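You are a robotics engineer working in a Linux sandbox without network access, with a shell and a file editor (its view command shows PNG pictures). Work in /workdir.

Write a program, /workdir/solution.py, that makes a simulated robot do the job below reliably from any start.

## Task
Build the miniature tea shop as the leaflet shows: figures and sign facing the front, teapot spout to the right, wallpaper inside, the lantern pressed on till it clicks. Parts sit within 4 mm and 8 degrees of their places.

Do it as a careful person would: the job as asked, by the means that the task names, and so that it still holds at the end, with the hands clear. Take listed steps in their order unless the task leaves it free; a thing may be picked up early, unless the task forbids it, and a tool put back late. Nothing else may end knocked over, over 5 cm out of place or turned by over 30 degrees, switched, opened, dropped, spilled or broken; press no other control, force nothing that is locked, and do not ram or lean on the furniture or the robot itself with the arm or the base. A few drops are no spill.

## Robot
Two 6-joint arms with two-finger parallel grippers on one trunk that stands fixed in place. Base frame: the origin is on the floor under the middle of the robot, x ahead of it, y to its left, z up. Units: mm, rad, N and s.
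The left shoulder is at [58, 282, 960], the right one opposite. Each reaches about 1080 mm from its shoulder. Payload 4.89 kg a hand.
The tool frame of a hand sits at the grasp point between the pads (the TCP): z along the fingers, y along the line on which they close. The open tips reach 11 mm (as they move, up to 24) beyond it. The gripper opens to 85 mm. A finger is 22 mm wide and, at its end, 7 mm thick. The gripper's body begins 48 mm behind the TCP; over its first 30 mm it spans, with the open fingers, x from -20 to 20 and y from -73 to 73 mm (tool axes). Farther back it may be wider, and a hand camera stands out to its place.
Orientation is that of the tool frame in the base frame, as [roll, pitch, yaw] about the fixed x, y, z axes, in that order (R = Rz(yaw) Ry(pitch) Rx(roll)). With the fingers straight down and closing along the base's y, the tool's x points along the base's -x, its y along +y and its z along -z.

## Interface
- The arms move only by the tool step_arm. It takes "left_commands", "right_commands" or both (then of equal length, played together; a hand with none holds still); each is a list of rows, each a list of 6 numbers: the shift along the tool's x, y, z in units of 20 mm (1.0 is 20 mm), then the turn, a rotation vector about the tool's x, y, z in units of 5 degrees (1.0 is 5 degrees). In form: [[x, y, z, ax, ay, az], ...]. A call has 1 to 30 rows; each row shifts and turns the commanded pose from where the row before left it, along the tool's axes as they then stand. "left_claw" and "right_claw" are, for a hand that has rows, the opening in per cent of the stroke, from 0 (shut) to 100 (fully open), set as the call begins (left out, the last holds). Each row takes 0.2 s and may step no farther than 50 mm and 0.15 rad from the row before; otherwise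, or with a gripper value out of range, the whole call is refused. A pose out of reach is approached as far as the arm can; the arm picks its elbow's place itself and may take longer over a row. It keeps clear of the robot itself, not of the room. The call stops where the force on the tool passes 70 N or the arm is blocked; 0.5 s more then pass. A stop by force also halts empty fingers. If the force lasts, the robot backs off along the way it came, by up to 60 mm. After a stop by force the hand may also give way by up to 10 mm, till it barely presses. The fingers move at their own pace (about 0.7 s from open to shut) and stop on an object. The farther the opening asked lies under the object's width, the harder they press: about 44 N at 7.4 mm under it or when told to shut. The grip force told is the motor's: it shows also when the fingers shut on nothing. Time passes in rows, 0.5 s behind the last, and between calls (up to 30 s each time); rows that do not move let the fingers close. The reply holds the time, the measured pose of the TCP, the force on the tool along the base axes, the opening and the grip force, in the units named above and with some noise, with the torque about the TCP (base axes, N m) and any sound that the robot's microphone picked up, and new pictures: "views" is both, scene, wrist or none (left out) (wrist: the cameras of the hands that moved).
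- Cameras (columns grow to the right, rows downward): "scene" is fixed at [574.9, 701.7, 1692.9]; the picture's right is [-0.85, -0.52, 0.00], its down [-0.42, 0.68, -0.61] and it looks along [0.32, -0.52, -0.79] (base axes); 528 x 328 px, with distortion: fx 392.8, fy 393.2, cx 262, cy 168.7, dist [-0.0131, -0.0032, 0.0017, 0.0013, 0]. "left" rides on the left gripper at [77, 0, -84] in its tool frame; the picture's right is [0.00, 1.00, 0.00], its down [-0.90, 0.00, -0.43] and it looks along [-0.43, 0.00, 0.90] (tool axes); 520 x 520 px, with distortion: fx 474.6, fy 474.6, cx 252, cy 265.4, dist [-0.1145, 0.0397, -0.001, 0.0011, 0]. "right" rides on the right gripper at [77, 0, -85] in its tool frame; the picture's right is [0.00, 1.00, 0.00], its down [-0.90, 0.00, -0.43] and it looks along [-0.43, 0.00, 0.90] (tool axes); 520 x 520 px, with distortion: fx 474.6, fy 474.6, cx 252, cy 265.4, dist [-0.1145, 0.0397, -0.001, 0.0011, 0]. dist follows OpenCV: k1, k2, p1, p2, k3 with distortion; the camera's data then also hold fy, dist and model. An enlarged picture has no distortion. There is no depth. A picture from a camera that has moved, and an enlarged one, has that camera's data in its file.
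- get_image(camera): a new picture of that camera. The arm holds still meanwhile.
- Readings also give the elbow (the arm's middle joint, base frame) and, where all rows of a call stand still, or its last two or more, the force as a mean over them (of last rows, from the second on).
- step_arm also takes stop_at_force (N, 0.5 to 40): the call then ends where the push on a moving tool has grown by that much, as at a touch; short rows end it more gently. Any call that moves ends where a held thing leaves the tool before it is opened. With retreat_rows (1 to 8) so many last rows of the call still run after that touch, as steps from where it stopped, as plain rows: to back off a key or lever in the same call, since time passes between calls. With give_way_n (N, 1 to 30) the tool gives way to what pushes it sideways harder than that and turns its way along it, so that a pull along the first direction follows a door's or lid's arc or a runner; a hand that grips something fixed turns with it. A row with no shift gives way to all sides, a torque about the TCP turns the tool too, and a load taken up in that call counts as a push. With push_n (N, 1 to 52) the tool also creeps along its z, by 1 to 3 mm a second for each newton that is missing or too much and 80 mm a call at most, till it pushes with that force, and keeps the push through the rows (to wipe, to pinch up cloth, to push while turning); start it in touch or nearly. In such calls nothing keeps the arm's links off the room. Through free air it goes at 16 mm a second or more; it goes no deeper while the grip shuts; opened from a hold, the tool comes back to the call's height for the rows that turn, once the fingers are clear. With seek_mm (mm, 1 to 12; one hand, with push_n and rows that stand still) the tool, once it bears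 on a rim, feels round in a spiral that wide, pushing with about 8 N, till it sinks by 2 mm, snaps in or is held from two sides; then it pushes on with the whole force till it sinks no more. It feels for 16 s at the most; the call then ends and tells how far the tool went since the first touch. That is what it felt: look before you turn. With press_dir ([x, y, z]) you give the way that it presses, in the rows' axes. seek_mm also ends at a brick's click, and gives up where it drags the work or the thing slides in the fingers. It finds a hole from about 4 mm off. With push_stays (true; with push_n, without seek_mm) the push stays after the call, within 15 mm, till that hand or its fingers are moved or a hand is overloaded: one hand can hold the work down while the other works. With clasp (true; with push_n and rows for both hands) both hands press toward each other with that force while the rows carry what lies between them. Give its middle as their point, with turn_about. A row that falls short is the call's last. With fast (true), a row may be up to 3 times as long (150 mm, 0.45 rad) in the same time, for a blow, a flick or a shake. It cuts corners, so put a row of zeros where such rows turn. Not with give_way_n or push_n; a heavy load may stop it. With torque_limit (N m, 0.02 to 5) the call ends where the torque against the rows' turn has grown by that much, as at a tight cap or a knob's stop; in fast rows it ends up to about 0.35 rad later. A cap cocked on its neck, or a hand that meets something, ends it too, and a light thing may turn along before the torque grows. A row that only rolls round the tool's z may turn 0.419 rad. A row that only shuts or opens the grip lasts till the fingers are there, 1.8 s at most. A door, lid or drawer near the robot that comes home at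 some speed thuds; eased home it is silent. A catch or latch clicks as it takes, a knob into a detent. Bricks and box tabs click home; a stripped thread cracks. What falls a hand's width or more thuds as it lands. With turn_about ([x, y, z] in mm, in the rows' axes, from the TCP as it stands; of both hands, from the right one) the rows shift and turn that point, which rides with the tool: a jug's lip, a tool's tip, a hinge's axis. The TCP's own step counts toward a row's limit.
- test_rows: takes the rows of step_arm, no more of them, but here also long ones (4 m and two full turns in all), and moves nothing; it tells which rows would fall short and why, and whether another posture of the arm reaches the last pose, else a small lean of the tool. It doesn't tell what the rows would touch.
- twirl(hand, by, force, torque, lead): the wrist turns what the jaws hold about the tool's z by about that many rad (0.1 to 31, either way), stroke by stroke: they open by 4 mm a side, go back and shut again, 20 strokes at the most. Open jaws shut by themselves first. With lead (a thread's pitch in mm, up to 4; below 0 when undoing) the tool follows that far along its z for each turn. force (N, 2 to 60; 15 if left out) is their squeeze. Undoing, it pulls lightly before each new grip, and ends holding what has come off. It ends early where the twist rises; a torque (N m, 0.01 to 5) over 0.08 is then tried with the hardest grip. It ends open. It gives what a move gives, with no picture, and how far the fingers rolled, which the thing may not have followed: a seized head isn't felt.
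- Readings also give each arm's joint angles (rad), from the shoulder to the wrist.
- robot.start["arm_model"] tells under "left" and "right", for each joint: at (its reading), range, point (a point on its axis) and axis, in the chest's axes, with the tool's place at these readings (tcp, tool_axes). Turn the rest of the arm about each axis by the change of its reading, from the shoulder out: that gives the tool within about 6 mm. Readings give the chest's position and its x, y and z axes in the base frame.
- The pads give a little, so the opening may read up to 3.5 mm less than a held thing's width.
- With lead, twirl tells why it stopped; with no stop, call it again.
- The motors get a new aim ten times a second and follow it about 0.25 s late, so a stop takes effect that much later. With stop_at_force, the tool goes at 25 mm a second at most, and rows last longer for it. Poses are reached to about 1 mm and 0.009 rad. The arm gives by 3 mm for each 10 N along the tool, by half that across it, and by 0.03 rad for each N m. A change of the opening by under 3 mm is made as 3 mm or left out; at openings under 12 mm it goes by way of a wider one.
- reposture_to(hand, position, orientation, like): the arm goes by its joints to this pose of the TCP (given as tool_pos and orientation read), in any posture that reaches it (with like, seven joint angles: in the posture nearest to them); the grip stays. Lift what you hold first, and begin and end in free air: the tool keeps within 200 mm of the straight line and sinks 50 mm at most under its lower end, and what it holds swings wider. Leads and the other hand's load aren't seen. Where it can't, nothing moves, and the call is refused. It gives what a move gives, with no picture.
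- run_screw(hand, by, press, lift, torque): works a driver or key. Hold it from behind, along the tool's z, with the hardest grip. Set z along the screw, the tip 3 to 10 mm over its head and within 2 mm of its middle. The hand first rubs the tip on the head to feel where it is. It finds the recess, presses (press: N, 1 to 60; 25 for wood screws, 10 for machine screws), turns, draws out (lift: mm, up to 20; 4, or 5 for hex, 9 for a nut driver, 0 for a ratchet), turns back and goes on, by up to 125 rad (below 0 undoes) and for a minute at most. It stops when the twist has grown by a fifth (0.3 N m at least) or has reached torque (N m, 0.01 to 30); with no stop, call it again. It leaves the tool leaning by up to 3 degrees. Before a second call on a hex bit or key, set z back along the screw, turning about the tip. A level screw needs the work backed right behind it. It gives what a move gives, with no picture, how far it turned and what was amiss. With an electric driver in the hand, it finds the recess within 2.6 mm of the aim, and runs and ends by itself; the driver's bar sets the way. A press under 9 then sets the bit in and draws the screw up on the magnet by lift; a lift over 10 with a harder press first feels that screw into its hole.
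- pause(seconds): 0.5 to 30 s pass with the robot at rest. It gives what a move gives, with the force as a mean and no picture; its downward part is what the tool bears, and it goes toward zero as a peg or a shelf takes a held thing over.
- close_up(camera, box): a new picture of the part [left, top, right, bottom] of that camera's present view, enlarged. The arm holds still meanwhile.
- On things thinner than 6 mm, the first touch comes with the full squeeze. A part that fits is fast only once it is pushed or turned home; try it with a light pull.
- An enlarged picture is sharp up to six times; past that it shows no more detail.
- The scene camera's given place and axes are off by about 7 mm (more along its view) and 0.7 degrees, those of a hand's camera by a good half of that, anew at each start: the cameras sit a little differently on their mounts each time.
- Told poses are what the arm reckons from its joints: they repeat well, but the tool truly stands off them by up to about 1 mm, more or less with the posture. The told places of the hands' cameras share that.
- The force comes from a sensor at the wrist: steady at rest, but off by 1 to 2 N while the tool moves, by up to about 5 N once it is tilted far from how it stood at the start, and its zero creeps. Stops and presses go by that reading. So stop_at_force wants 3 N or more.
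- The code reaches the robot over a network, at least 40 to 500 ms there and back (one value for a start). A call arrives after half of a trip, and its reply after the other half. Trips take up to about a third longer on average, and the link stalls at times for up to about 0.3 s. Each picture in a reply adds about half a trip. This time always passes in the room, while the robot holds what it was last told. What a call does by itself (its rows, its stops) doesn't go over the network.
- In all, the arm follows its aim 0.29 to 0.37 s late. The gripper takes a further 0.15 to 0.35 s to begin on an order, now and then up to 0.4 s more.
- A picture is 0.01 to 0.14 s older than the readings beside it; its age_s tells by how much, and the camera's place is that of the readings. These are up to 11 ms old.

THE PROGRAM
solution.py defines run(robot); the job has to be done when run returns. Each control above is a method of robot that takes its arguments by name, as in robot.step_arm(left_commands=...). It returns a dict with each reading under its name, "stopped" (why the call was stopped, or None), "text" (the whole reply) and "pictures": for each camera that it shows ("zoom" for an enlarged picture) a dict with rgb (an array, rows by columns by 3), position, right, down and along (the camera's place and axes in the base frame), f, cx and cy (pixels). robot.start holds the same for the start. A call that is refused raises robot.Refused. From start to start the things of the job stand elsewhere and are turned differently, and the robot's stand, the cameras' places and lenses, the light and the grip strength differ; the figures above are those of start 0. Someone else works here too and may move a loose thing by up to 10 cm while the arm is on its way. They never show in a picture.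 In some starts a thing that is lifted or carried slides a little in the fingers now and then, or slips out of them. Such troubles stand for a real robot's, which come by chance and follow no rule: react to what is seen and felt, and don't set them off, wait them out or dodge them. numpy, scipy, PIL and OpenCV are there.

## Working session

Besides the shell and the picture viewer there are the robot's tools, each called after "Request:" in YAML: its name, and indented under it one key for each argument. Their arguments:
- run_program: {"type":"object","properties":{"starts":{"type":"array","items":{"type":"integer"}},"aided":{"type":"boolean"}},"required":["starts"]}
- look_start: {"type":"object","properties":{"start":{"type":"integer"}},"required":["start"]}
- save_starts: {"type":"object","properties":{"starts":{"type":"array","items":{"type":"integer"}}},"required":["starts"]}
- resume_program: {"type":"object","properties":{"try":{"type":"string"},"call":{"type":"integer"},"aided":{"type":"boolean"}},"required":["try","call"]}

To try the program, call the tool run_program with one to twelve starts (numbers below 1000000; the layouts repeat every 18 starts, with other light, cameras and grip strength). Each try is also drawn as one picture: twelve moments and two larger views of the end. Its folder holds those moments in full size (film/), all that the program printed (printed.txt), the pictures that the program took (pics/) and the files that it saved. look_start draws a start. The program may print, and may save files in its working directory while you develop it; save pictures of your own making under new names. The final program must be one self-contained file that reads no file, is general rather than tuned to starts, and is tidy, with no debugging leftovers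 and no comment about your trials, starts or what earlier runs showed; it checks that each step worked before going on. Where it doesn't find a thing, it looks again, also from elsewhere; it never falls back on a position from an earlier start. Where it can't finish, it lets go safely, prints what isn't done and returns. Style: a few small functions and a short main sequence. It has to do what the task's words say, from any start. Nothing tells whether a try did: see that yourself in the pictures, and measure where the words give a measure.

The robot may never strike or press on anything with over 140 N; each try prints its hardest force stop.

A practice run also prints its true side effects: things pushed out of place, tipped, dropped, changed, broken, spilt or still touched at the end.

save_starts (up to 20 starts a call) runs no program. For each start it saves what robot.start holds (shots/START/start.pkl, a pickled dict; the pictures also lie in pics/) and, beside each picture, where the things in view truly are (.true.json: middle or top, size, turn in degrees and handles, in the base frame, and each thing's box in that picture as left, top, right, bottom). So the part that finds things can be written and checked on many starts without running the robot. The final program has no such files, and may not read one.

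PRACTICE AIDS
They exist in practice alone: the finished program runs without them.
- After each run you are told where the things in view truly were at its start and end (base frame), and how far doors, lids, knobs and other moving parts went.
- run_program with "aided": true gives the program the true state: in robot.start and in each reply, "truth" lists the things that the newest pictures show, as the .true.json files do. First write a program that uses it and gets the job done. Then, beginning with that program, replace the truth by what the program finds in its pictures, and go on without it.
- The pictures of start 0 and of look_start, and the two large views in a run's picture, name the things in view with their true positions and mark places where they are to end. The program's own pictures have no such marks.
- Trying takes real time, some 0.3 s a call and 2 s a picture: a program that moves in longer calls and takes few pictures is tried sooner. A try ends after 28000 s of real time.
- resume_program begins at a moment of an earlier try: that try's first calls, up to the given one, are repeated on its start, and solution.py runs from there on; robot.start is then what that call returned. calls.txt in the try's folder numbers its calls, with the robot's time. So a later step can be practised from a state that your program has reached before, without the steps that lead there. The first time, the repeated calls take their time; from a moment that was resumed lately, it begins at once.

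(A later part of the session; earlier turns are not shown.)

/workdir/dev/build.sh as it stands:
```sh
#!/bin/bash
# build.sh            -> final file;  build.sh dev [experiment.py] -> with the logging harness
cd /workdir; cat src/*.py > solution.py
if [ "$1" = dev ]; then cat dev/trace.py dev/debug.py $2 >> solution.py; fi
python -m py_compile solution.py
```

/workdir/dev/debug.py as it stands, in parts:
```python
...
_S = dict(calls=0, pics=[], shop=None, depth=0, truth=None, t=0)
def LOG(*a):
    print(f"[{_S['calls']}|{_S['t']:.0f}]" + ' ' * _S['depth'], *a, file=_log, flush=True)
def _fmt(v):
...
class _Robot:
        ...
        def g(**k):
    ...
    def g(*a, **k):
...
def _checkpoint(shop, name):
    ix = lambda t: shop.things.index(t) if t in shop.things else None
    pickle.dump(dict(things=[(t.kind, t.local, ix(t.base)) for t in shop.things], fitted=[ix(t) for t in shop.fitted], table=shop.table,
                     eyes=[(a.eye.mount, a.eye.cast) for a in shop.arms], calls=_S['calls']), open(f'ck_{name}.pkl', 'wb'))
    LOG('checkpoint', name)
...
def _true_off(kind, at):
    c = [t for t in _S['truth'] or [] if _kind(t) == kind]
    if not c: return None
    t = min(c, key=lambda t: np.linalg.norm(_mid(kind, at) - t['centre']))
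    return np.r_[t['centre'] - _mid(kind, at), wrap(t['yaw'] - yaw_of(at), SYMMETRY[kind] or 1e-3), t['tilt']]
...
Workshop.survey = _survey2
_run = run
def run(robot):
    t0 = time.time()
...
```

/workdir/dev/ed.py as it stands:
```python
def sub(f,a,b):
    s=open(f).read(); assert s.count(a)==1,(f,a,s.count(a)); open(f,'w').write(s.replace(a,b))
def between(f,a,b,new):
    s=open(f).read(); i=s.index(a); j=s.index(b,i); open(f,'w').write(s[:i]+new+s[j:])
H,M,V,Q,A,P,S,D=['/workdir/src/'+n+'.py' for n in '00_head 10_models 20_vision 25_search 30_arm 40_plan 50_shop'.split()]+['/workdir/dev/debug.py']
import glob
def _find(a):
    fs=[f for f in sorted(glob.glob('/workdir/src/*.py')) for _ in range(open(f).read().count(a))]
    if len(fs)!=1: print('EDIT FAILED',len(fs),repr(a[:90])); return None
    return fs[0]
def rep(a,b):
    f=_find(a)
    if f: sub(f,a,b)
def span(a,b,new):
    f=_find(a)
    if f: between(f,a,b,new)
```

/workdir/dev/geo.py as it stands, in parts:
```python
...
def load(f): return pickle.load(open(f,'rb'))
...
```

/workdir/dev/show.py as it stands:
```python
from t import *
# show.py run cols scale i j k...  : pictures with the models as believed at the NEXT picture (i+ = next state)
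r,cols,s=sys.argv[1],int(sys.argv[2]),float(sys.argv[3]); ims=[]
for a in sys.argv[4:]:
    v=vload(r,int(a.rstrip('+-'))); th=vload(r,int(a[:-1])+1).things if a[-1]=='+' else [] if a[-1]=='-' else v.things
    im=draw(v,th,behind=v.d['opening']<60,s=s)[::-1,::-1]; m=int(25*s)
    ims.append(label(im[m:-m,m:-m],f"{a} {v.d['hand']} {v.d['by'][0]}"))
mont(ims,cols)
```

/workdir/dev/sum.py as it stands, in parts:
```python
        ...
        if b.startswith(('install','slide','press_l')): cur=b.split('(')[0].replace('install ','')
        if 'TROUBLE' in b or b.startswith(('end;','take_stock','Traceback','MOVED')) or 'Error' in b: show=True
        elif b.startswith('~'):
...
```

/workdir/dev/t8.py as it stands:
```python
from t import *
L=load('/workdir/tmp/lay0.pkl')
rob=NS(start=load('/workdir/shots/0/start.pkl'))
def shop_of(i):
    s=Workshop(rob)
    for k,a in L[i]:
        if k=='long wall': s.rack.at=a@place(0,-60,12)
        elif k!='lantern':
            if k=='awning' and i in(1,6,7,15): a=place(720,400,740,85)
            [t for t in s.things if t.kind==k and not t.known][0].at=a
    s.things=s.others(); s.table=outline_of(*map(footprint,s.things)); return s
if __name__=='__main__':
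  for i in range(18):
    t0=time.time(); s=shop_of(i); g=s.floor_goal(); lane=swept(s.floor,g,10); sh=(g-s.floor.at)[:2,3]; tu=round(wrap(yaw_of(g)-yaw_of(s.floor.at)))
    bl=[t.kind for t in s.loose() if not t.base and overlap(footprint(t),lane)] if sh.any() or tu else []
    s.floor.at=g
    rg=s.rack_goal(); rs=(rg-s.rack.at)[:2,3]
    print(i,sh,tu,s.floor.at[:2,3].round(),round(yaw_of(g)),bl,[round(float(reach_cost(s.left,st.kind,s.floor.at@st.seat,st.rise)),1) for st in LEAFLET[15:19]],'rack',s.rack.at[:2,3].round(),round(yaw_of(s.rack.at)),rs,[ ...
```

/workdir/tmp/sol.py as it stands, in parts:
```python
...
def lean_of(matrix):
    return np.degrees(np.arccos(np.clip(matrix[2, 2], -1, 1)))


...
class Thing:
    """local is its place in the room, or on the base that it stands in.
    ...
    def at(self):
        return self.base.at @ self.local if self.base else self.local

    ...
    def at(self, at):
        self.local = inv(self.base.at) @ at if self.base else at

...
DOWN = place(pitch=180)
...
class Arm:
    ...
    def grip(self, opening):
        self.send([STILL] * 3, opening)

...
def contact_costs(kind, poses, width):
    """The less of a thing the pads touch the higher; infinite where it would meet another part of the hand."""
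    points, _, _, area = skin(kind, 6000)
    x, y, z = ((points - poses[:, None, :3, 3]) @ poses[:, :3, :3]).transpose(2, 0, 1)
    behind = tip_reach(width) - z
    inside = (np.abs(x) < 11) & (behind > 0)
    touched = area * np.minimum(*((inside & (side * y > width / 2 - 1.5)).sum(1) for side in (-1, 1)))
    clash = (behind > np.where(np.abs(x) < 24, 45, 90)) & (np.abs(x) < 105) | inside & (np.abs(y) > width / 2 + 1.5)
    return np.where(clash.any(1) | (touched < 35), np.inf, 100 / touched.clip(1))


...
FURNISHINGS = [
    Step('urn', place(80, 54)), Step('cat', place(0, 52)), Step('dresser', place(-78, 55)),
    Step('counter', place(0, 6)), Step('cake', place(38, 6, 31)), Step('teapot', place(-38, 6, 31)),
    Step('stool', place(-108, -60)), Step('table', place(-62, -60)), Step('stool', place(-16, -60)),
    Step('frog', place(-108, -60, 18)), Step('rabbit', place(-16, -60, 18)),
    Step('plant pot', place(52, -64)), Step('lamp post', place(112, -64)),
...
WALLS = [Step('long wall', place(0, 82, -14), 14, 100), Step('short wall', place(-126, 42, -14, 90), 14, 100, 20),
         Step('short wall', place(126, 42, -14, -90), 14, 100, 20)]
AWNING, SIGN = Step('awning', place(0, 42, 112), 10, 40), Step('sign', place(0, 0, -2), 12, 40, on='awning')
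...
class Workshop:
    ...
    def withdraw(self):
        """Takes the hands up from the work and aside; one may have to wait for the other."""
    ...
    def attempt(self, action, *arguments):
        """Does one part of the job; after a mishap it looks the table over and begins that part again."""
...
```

```bash
cd /workdir/dev; python - <<'EOF'
from ed import *
rep("(touched < 35), np.inf, 100 / touched.clip(1))","(touched < 12), np.inf, 80 / touched.clip(1))")
sub(D,"_run = run\n",'''_hunt, _ff = Workshop.hunt, fit_fallen
def fit_fallen(views, kind, known, area):
    t0 = time.time(); r = _ff(views, kind, known, area)
    LOG('  fallen?', kind, f'm{r.merit:.2f} n{r.count}', Thing(kind, r.at).middle, 'up', r.at[2, :3] * 10, 'lean', round(lean_of(r.at)), 'true', _true_off(kind, r.at), len(views), f'{time.time() - t0:.0f}s')
    return r
def _hunt2(shop, thing):
    _S['carried'] = thing; LOG('hunt', thing.kind, thing.clue); _checkpoint(shop, f"h{_S['calls']}"); _hunt(shop, thing)
    LOG('  hunted', _fmt(thing), thing.base and thing.base.kind, 'fallen' * thing.fallen); _S['carried'] = None
Workshop.hunt = _hunt2
_rp = Workshop.rescue_plan
def _eul(p): g = Rotation.from_matrix((p @ DOWN)[:3, :3]).as_euler('xyz', degrees=True); return f'y{g[2]:.0f}t{-g[1]:.0f}r{g[0]:.0f}'
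def _rp2(shop, thing):
    _checkpoint(shop, f"r{_S['calls']}")
    try: p, st = _rp(shop, thing)
    except Trouble as e: LOG('!! TROUBLE', e); e.seen = 1; raise
    LOG('  rescue', f'{p.arm.name} w{p.width} c{p.cost:.1f} {_eul(thing.at @ p.grip)}>{_eul(p.goal @ p.grip)}', _fmt(p.goal), 'up', p.goal[2, :3], 'R' if st else ''); return p, st
Workshop.rescue_plan = _rp2
INJECT = {}
_travel = Workshop.travel
def _travel2(shop, arm, goal, load=None, opening=None):
    if not (load and INJECT.get(load.thing.kind) and load.thing not in _S.setdefault('dropped', [])): return _travel(shop, arm, goal, load, opening)
    _S['dropped'].append(load.thing); part = INJECT[load.thing.kind].pop(0)
    def follow(poses, **k):
        del arm.follow; n = max(1, min(len(poses) - 1, int(part * len(poses))))
        arm.follow(poses[:n]); arm.follow(poses[n:n + 4], opening=arm.opening + 16); arm.grip(0)
        LOG('INJECTED DROP', load.thing.kind, _fmt(arm.tool)); return 'injected drop'
    arm.follow = follow
    return _travel(shop, arm, goal, load, opening)
Workshop.travel = _travel2
_run = run
''')
sub('/workdir/dev/sum.py',"'MOVED'))","'MOVED','INJECTED','fallen?','hunted','rescue'))")
EOF
cat > e3.py <<'EOF'
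def experiment(robot):
    r = np.random.default_rng(int(abs(robot.start['left_tool_pos'][0]) * 10))
    for kind, n in (('counter', 1), ('short wall', 2), ('sign', 1)):
        INJECT[kind] = list(r.uniform(0.3, 0.95, n))
    shop = Workshop(robot)
    def tolerant(*a):
        try: shop.attempt(*a)
        except Trouble as e: LOG('GAVE UP', e)
    globals()['TRIES'] = 3
    shop.attempt(shop.survey); shop.attempt(shop.fetch_floor)
    tolerant(shop.install, FURNISHINGS[3])
    home = shop.rack.at; shop.attempt(shop.move_rack)
    for step in WALLS: shop.attempt(shop.install, step)
    shop.attempt(shop.move_rack, home); shop.attempt(shop.install, AWNING); shop.attempt(shop.install, SIGN); shop.withdraw()
EOF
python t30.py 1 19 19 19; cd ..; bash dev/build.sh dev dev/e3.py
```

```text
sign [0 1 0] [972.  86.] NONE 1s
sign [-1  0  0] [763. 210.] lw5 c4.8 y-62t-30>y82t60 up[0 0 1]R 1s
sign [0 1 0] [903. 104.] NONE 0s
sign [-1  0  0] [894. 287.] lw5 c0.4 y-30t0>y-103t0 up[-1  0  0]R | lw5 c3.1 y-103t-60>y77t30 up[0 0 1]R 1s
sign [0 1 0] [717. 369.] NONE 1s
sign [-1  0  0] [690. 402.] lw5 c0.4 y-50t-15>y-103t-15 up[-1  0  0]R | lw5 c2.8 y-103t-60>y77t30 up[0 0 1]R 2s
```

Request:
run_program:
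  starts: [84,79]
  aided: true

```text
start 84: the program ran to its end; ended at 826 s after 271 calls; force stops 0; side effects: shop counter on the floor; picture: runs/023_start84/film.png
truly, at the start (base frame, mm): miniature shop floor middle [903.0, 55.0, 755.0], turned -175.0 degrees; miniature dresser middle [738.0, -434.0, 776.0], turned 26.0 degrees; miniature counter middle [973.0, -154.0, 760.0], turned -99.0 degrees; miniature tea urn middle [647.0, 38.0, 767.0], turned -13.0 degrees; miniature teapot middle [959.0, -251.0, 753.0], turned 140.0 degrees; miniature cake middle [893.0, -293.0, 749.0], turned -73.0 degrees; miniature table middle [807.0, -187.0, 758.0], turned 28.0 degrees; miniature stool middle [701.0, 39.0, 753.0], turned 74.0 degrees; miniature stool middle [810.0, -420.0, 753.0], turned 68.0 degrees; miniature plant pot middle [818.0, -88.0, 760.0], turned -93.0 degrees; miniature bush middle [911.0, -106.0, 762.0], turned -111.0 degrees; miniature lamp post middle [797.0, -355.0, 777.0], turned -83.0 degrees; small cat figure middle [669.0, -144.0, 769.0], turned -89.0 degrees; small frog figure middle [681.0, -200.0, 768.0], turned -90.0 degrees; small rabbit figure middle [650.0, -291.0, 775.0], turned -79.0 degrees; long miniature wall middle [948.0, 400.0, 813.0], turned -99.0 degrees
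truly, at the end (base frame, mm): miniature shop floor middle [786.0, 53.0, 755.0], turned -175.0 degrees; miniature dresser middle [738.0, -434.0, 776.0], turned 26.0 degrees; miniature counter middle [356.0, -129.0, 15.0], turned 130.0 degrees; miniature tea urn middle [730.0, -106.0, 767.0], turned -12.0 degrees; miniature teapot middle [959.0, -251.0, 753.0], turned 140.0 degrees; miniature cake middle [893.0, -293.0, 749.0], turned -73.0 degrees; miniature table middle [850.0, -238.0, 758.0], turned 17.0 degrees; miniature stool middle [750.0, 204.0, 753.0], turned 74.0 degrees; miniature stool middle [810.0, -420.0, 753.0], turned 68.0 degrees; miniature plant pot middle [818.0, -88.0, 760.0], turned -93.0 degrees; miniature bush middle [911.0, -106.0, 762.0], turned -111.0 degrees; miniature lamp post middle [797.0, -355.0, 777.0], turned -83.0 degrees; small cat figure middle [669.0, -144.0, 769.0], turned -89.0 degrees; small frog figure middle [681.0, -200.0, 768.0], turned -90.0 degrees; small rabbit figure middle [650.0, -291.0, 775.0], turned -79.0 degrees; long miniature wall middle [948.0, 400.0, 813.0], turned -99.0 degrees
Mishap: the counter slipped out of the fingers.
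Mishap: the right hand was stopped on its way (injected drop).
Mishap: the counter is not where it was put.
, in slide
    if not thing.base and overlap(footprint(thing), lane):
                                  ~~~~~~~~~^^^^^^^
  File "solution.py", line 959, in footprint
    return outline_of(apply(thing.at, corners_of(thing.kind))[:, :2])
                      ~~~~~^^^^^^^^^^^^^^^^^^^^^^^^^^^^^^^^^^
  File "solution.py", line 56, in apply
    return np.asarray(points) @ matrix[:3, :3].T + matrix[:3, 3]
                                ~~~~~~^^^^^^^^
TypeError: 'NoneType' object is not subscriptable

start 79: the program ran to its end; ended at 959 s after 339 calls; force stops 0; side effects: none; picture: runs/023_start79/film.png
truly, at the start (base frame, mm): miniature shop floor middle [907.0, 91.0, 755.0], turned -88.0 degrees; miniature dresser middle [820.0, -223.0, 776.0], turned -95.0 degrees; miniature counter middle [992.0, -269.0, 760.0], turned 63.0 degrees; miniature tea urn middle [705.0, 128.0, 767.0], turned -78.0 degrees; miniature teapot middle [882.0, -231.0, 753.0], turned -90.0 degrees; miniature cake middle [957.0, -136.0, 749.0], turned 139.0 degrees; miniature table middle [872.0, -99.0, 758.0], turned 30.0 degrees; miniature stool middle [661.0, -388.0, 753.0], turned 83.0 degrees; miniature stool middle [785.0, -308.0, 753.0], turned -58.0 degrees; miniature plant pot middle [699.0, -23.0, 760.0], turned -131.0 degrees; miniature bush middle [758.0, 21.0, 762.0], turned 13.0 degrees; miniature lamp post middle [810.0, -410.0, 777.0], turned -147.0 degrees; small cat figure middle [668.0, -150.0, 769.0], turned -70.0 degrees; small frog figure middle [797.0, -131.0, 768.0], turned -75.0 degrees; small rabbit figure middle [663.0, -312.0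, 775.0], turned -11.0 degrees; long miniature wall middle [935.0, 400.0, 813.0], turned -90.0 degrees
truly, at the end (base frame, mm): miniature shop floor middle [737.0, 76.0, 755.0], turned -88.0 degrees; miniature counter middle [743.0, 77.0, 782.0], turned 92.0 degrees; miniature stool middle [661.0, -388.0, 753.0], turned 83.0 degrees; miniature lamp post middle [810.0, -410.0, 777.0], turned -147.0 degrees; small rabbit figure middle [663.0, -312.0, 775.0], turned -11.0 degrees; long miniature wall middle [819.0, 79.0, 811.0], turned -88.0 degrees; short miniature wall middle [757.0, 274.0, 784.0], turned -48.0 degrees; short miniature wall middle [875.0, 330.0, 818.0], turned -90.0 degrees; striped awning middle [702.0, 378.0, 745.0], turned 72.0 degrees; shop sign middle [815.0, 400.0, 772.0], turned -90.0 degrees; miniature lantern middle [736.0, -256.0, 753.0], turned -108.0 degrees
Mishap: the right hand was stopped on its way (injected drop).
Mishap: the left hand was stopped on its way (injected drop).
Mishap: there is no way to stand the short wall up.
Mishap: there is no way to stand the short wall up.
n.py", line 1705, in install
    self.orient(thing)
    ~~~~~~~~~~~^^^^^^^
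  File "solution.py", line 1389, in orient
    self.carry(thing, *self.rescue_plan(thing))
                       ~~~~~~~~~~~~~~~~^^^^^^^
  File "solution.py", line 1984, in _rp2
    try: p, st = _rp(shop, thing)
                 ~~~^^^^^^^^^^^^^
  File "solution.py", line 1621, in rescue_plan
    raise Trouble(f'there is no way to stand the {thing.kind} up')
<run_path>.Trouble: there is no way to stand the short wall up
```

```bash
cd /workdir; python dev/sum.py 023 | grep -v "refit\|way " | cut -c1-200
```

```text
== 023_start79
counter: [145|402] INJECTED DROP counter (745.1,76,880.7,92.3)
counter: [150|414] take_stock
counter: [174|487] fallen? counter m0.35 n759 [768 96.1 782.5] up [-0 -0.3 10 ] lean 2 true [-0.7 -0.1 -0.4 -0.4 0 ] 4 5s
counter: [183|519] fallen? counter m0.35 n1824 [767.9 96 782.6] up [ 0 0.2 10 ] lean 1 true [-0.7 0.1 -0.4 -0.4 0 ] 8 8s
counter: [183|519] hunted counter(768.4,96,762,-85.6) floor
counter: [190|548] sits counter False [-18.7 24.7 -0.7 0.2 -0.1 2.4]
short wall: [265|721] {'left_claw': 28.235294117647058} heard: thud
short wall: [266|723] INJECTED DROP short wall (790.4,279.5,1017,155.7)
short wall: [271|732] take_stock
short wall: [294|801] fallen? short wall m0.38 n602 [757.6 274.6 784.1] up [-5.8 8.1 -0.7] lean 94 true None 4 5s
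short wall: [303|832] fallen? short wall m0.36 n1308 [757.6 274.6 784.4] up [-5.8 8.1 -0.7] lean 94 true None 8 6s
short wall: [303|832] hunted short wall(809.7,318.1,788.9,-47.4) None fallen
short wall: [305|846] take_stock
short wall: [328|915] fallen? short wall m0.34 n576 [757.5 274.7 784.3] up [-5.8 8.1 -0.7] lean 94 true None 4 5s
short wall: [337|945] fallen? short wall m0.35 n1289 [757.5 274.6 784.4] up [-5.8 8.1 -0.7] lean 94 true None 8 5s
short wall: [337|945] hunted short wall(809.6,318.1,788.9,-47.5) None fallen
short wall: [339|958] Traceback (most recent call last):
short wall: [339|958] end; real 752
== 023_start84
counter: [125|362] stopped in row 6 (right hand): the held thing left the tool; cp is now the measu
counter: [129|368] !! TROUBLE the counter slipped out of the fingers
counter: [131|376] take_stock
counter: [155|453] fallen? counter m0.46 n802 [ 973.9 -150 759.1] up [ 0 0 10] lean 0 true [ 0.1 -0 0.9 0.2 0 ] 4 5s
counter: [164|486] fallen? counter m0.45 n1869 [ 974.1 -150.1 758.8] up [-0 0 10] lean 0 true [-0 0.1 1.3 0.1 0 ] 8 8s
counter: [164|486] hunted counter(974.2,-150.1,740,-98.1) None
counter: [186|554] INJECTED DROP counter (778.3,-95.6,882.4,-132.8)
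counter: [191|566] take_stock
counter: [193|572] MOVED table(807.4,-187.1,740,0) [ 42.6 -50.9 0 -0 0 ]
counter: [215|642] fallen? counter m0.22 n454 [ 824 -143.9 746.6] up [ 0.1 -1.6 -9.9] lean 171 true [ 1.3 -3.1 7.4 0.4 86 ] 4 5s
counter: [224|674] fallen? counter m0.29 n1546 [ 826.4 -148.1 754.9] up [ -0 -10 1] lean 84 true [ 0.4 -3 -0.4 0.3 86 ] 8 8s
counter: [224|674] hunted counter(816.6,-130.8,752.9,-150.3) None fallen
counter: [224|674] rescue left w31 c2.9 y33t30r-6>y180t-60r-0 (760,-270,798,-90) up [1 0 0]
counter: [230|705] MOVED counter(816.6,-130.8,752.9,-150.3) [ 0.4 -3 -0.4 0.3 86 ]
counter: [250|751] {} heard: thud, thud, thud
counter: [259|774] fallen? counter m0.08 n166 [ 603.5 -142.2 760.7] up [ 0.2 -10 0.7] lean 86 true [-247.1 13.2 -746.4 40 86 ] 4 5s
counter: [268|807] fallen? counter m0.02 n45 [ 523.5 -262.3 793.5] up [-7.4 -3.9 -5.5] lean 123 true [-170.3 132.4 -779.4 -84.7 86 ] 8 8s
counter: [268|807] hunted counterNone None
counter: [268|807] placed counter true-meant [-404 121 -783 40 86]
counter: [268|807] !! TROUBLE the counter is not where it was put
slide rack: [271|825] Traceback (most recent call last):
slide rack: TypeError: 'NoneType' object is not subscriptable
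slide rack: [271|825] end; real 662
```

```bash
cd /workdir; grep -A22 "rescue left" runs/023_start84/log.txt | cut -c1-230; sed -n 236,252p runs/023_start84/calls.txt | tr '\n' ';'; grep "pic v" runs/023_start79/log.txt | tail -4; cd dev; python show.py 023_start79 4 0.7 98+ 99+ 100+ 101-
```

```text
[224|674]    rescue left w31 c2.9 y33t30r-6>y180t-60r-0 (760.0,-270.0,798.0,-90.0) up [1. 0. 0.] 
[224|674]  seize counter(816.6,-130.8,752.9,-150.3) Plan(2.9 left w31 yaw-150 tilt-0 x13 ->(760.0,-270.0,798.0,-90.0))
[230|705]     pic v068 left seize
[230|705]   MOVED counter(816.6,-130.8,752.9,-150.3) [ 0.4 -3.  -0.4  0.3 86. ]
[230|705]     refit counter(817.0,-131.1,752.9,-150.3) m0.28 d[-0.2  0.   0. ]
[235|713]     ~ left {'left_claw': 0.0} pos [812.4, -148.8, 776.2] F [1.3, -0.9, 0.4] T [0.14, 0.09, 0.07] open 31.3 
[236|713]    pic v069 left take
[246|739]    ~ left {'stop_at_force': 6} pos [738.0, -254.3, 813.9] F [1.5, 0.3, 2.7] T [0.0, -0.11, -0.08] open 30.8 stopped in row 5 (left hand): touch
[246|739]    lowered counter True [ 3.3 -0.   0.2  0.   0.  -0.2]
[249|744]  hunt counter [ 760. -250.  798.]
[249|744]  checkpoint h249
[250|751]    ~ left {} pos [530.2, 415.5, 1079.6] F [1.1, 0.3, 0.8] T [-0.06, 0.13, 0.02] open 39.1 heard: thud, thud, thud
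[253|760]    pic v070 right views_of
[255|765]    pic v071 right views_of
[257|771]    pic v072 right views_of
[259|774]    pic v073 right views_of
[259|774]    fallen? counter m0.08 n166 [ 603.5 -142.2  760.7] up [  0.2 -10.    0.7] lean 86 true [-247.1   13.2 -746.4   40.    86. ] 4 5s
[262|791]    pic v074 right views_of
[264|797]    pic v075 right views_of
[266|803]    pic v076 right views_of
[268|807]    pic v077 right views_of
[268|807]    fallen? counter m0.02 n45 [ 523.5 -262.3  793.5] up [-7.4 -3.9 -5.5] lean 123 true [-170.3  132.4 -779.4  -84.7   86. ] 8 8s
[268|807]    hunted counterNone None 
236 713.4 s get_image;237 715.4 s step_arm;238 717.1 s step_arm;239 724.3 s step_arm;240 727.3 s step_arm;241 731.8 s step_arm;242 733.7 s step_arm;243 735.0 s step_arm;244 736.2 s step_arm;245 737.5 s step_arm;246 739.1 s step_arm;247 741.0 s step_arm;248 742.7 s step_arm;249 744.1 s step_arm;250 751.1 s step_arm;251 753.5 s step_arm;252 759.5 s step_arm;[331|930]    pic v095 left views_of
[333|936]    pic v096 left views_of
[335|942]    pic v097 left views_of
[337|945]    pic v098 left views_ofTraceback (most recent call last):
  File "/workdir/dev/show.py", line 5, in <module>
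    v=vload(r,int(a.rstrip('+-'))); th=vload(r,int(a[:-1])+1).things if a[-1]=='+' else [] if a[-1]=='-' else v.things
                                       ~~~~~^^^^^^^^^^^^^^^^^
  File "/workdir/dev/t.py", line 41, in vload
    d=load(f'{run_dir(r)}/v{i:03d}.pkl'); p=dict(d['pic']); p['rgb']=cv2.imdecode(p['rgb'],1)
  File "/workdir/dev/t.py", line 8, in load
    def load(f): return pickle.load(open(f,'rb'))
                                    ~~~~^^^^^^^^
FileNotFoundError: [Errno 2] No such file or directory: '/workdir/runs/023_start79/v099.pkl'
```

```bash
cd /workdir && wc -l src/*.py && ls dev | head -80 && ls
```

```text
   83 src/00_head.py
  240 src/10_models.py
  204 src/20_vision.py
  133 src/25_search.py
   87 src/27_hunt.py
  119 src/30_arm.py
  219 src/40_plan.py
   79 src/45_rescue.py
  640 src/50_shop.py
 1804 total
build.sh
debug.py
dry.py
e1.py
e2.py
e3.py
ed.py
geo.py
lay.py
leaf.py
lg.sh
lib0.py
lib1.py
mont.py
pick.py
show.py
side.py
sum.py
t.py
t1.py
t10.py
t11.py
t12.py
t13.py
t14.py
t15.py
t16.py
t17.py
t18.py
t19.py
t2.py
t20.py
t21.py
t22.py
t23.py
t24.py
t25.py
t26.py
t27.py
t28.py
t29.py
t3.py
t30.py
t4.py
t5.py
t6.py
t7.py
t8.py
t9.py
trace.py
__pycache__
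dev
pics
runs
shots
solution.py
src
src_c2
src_c3
src_c5
start0
tmp
```

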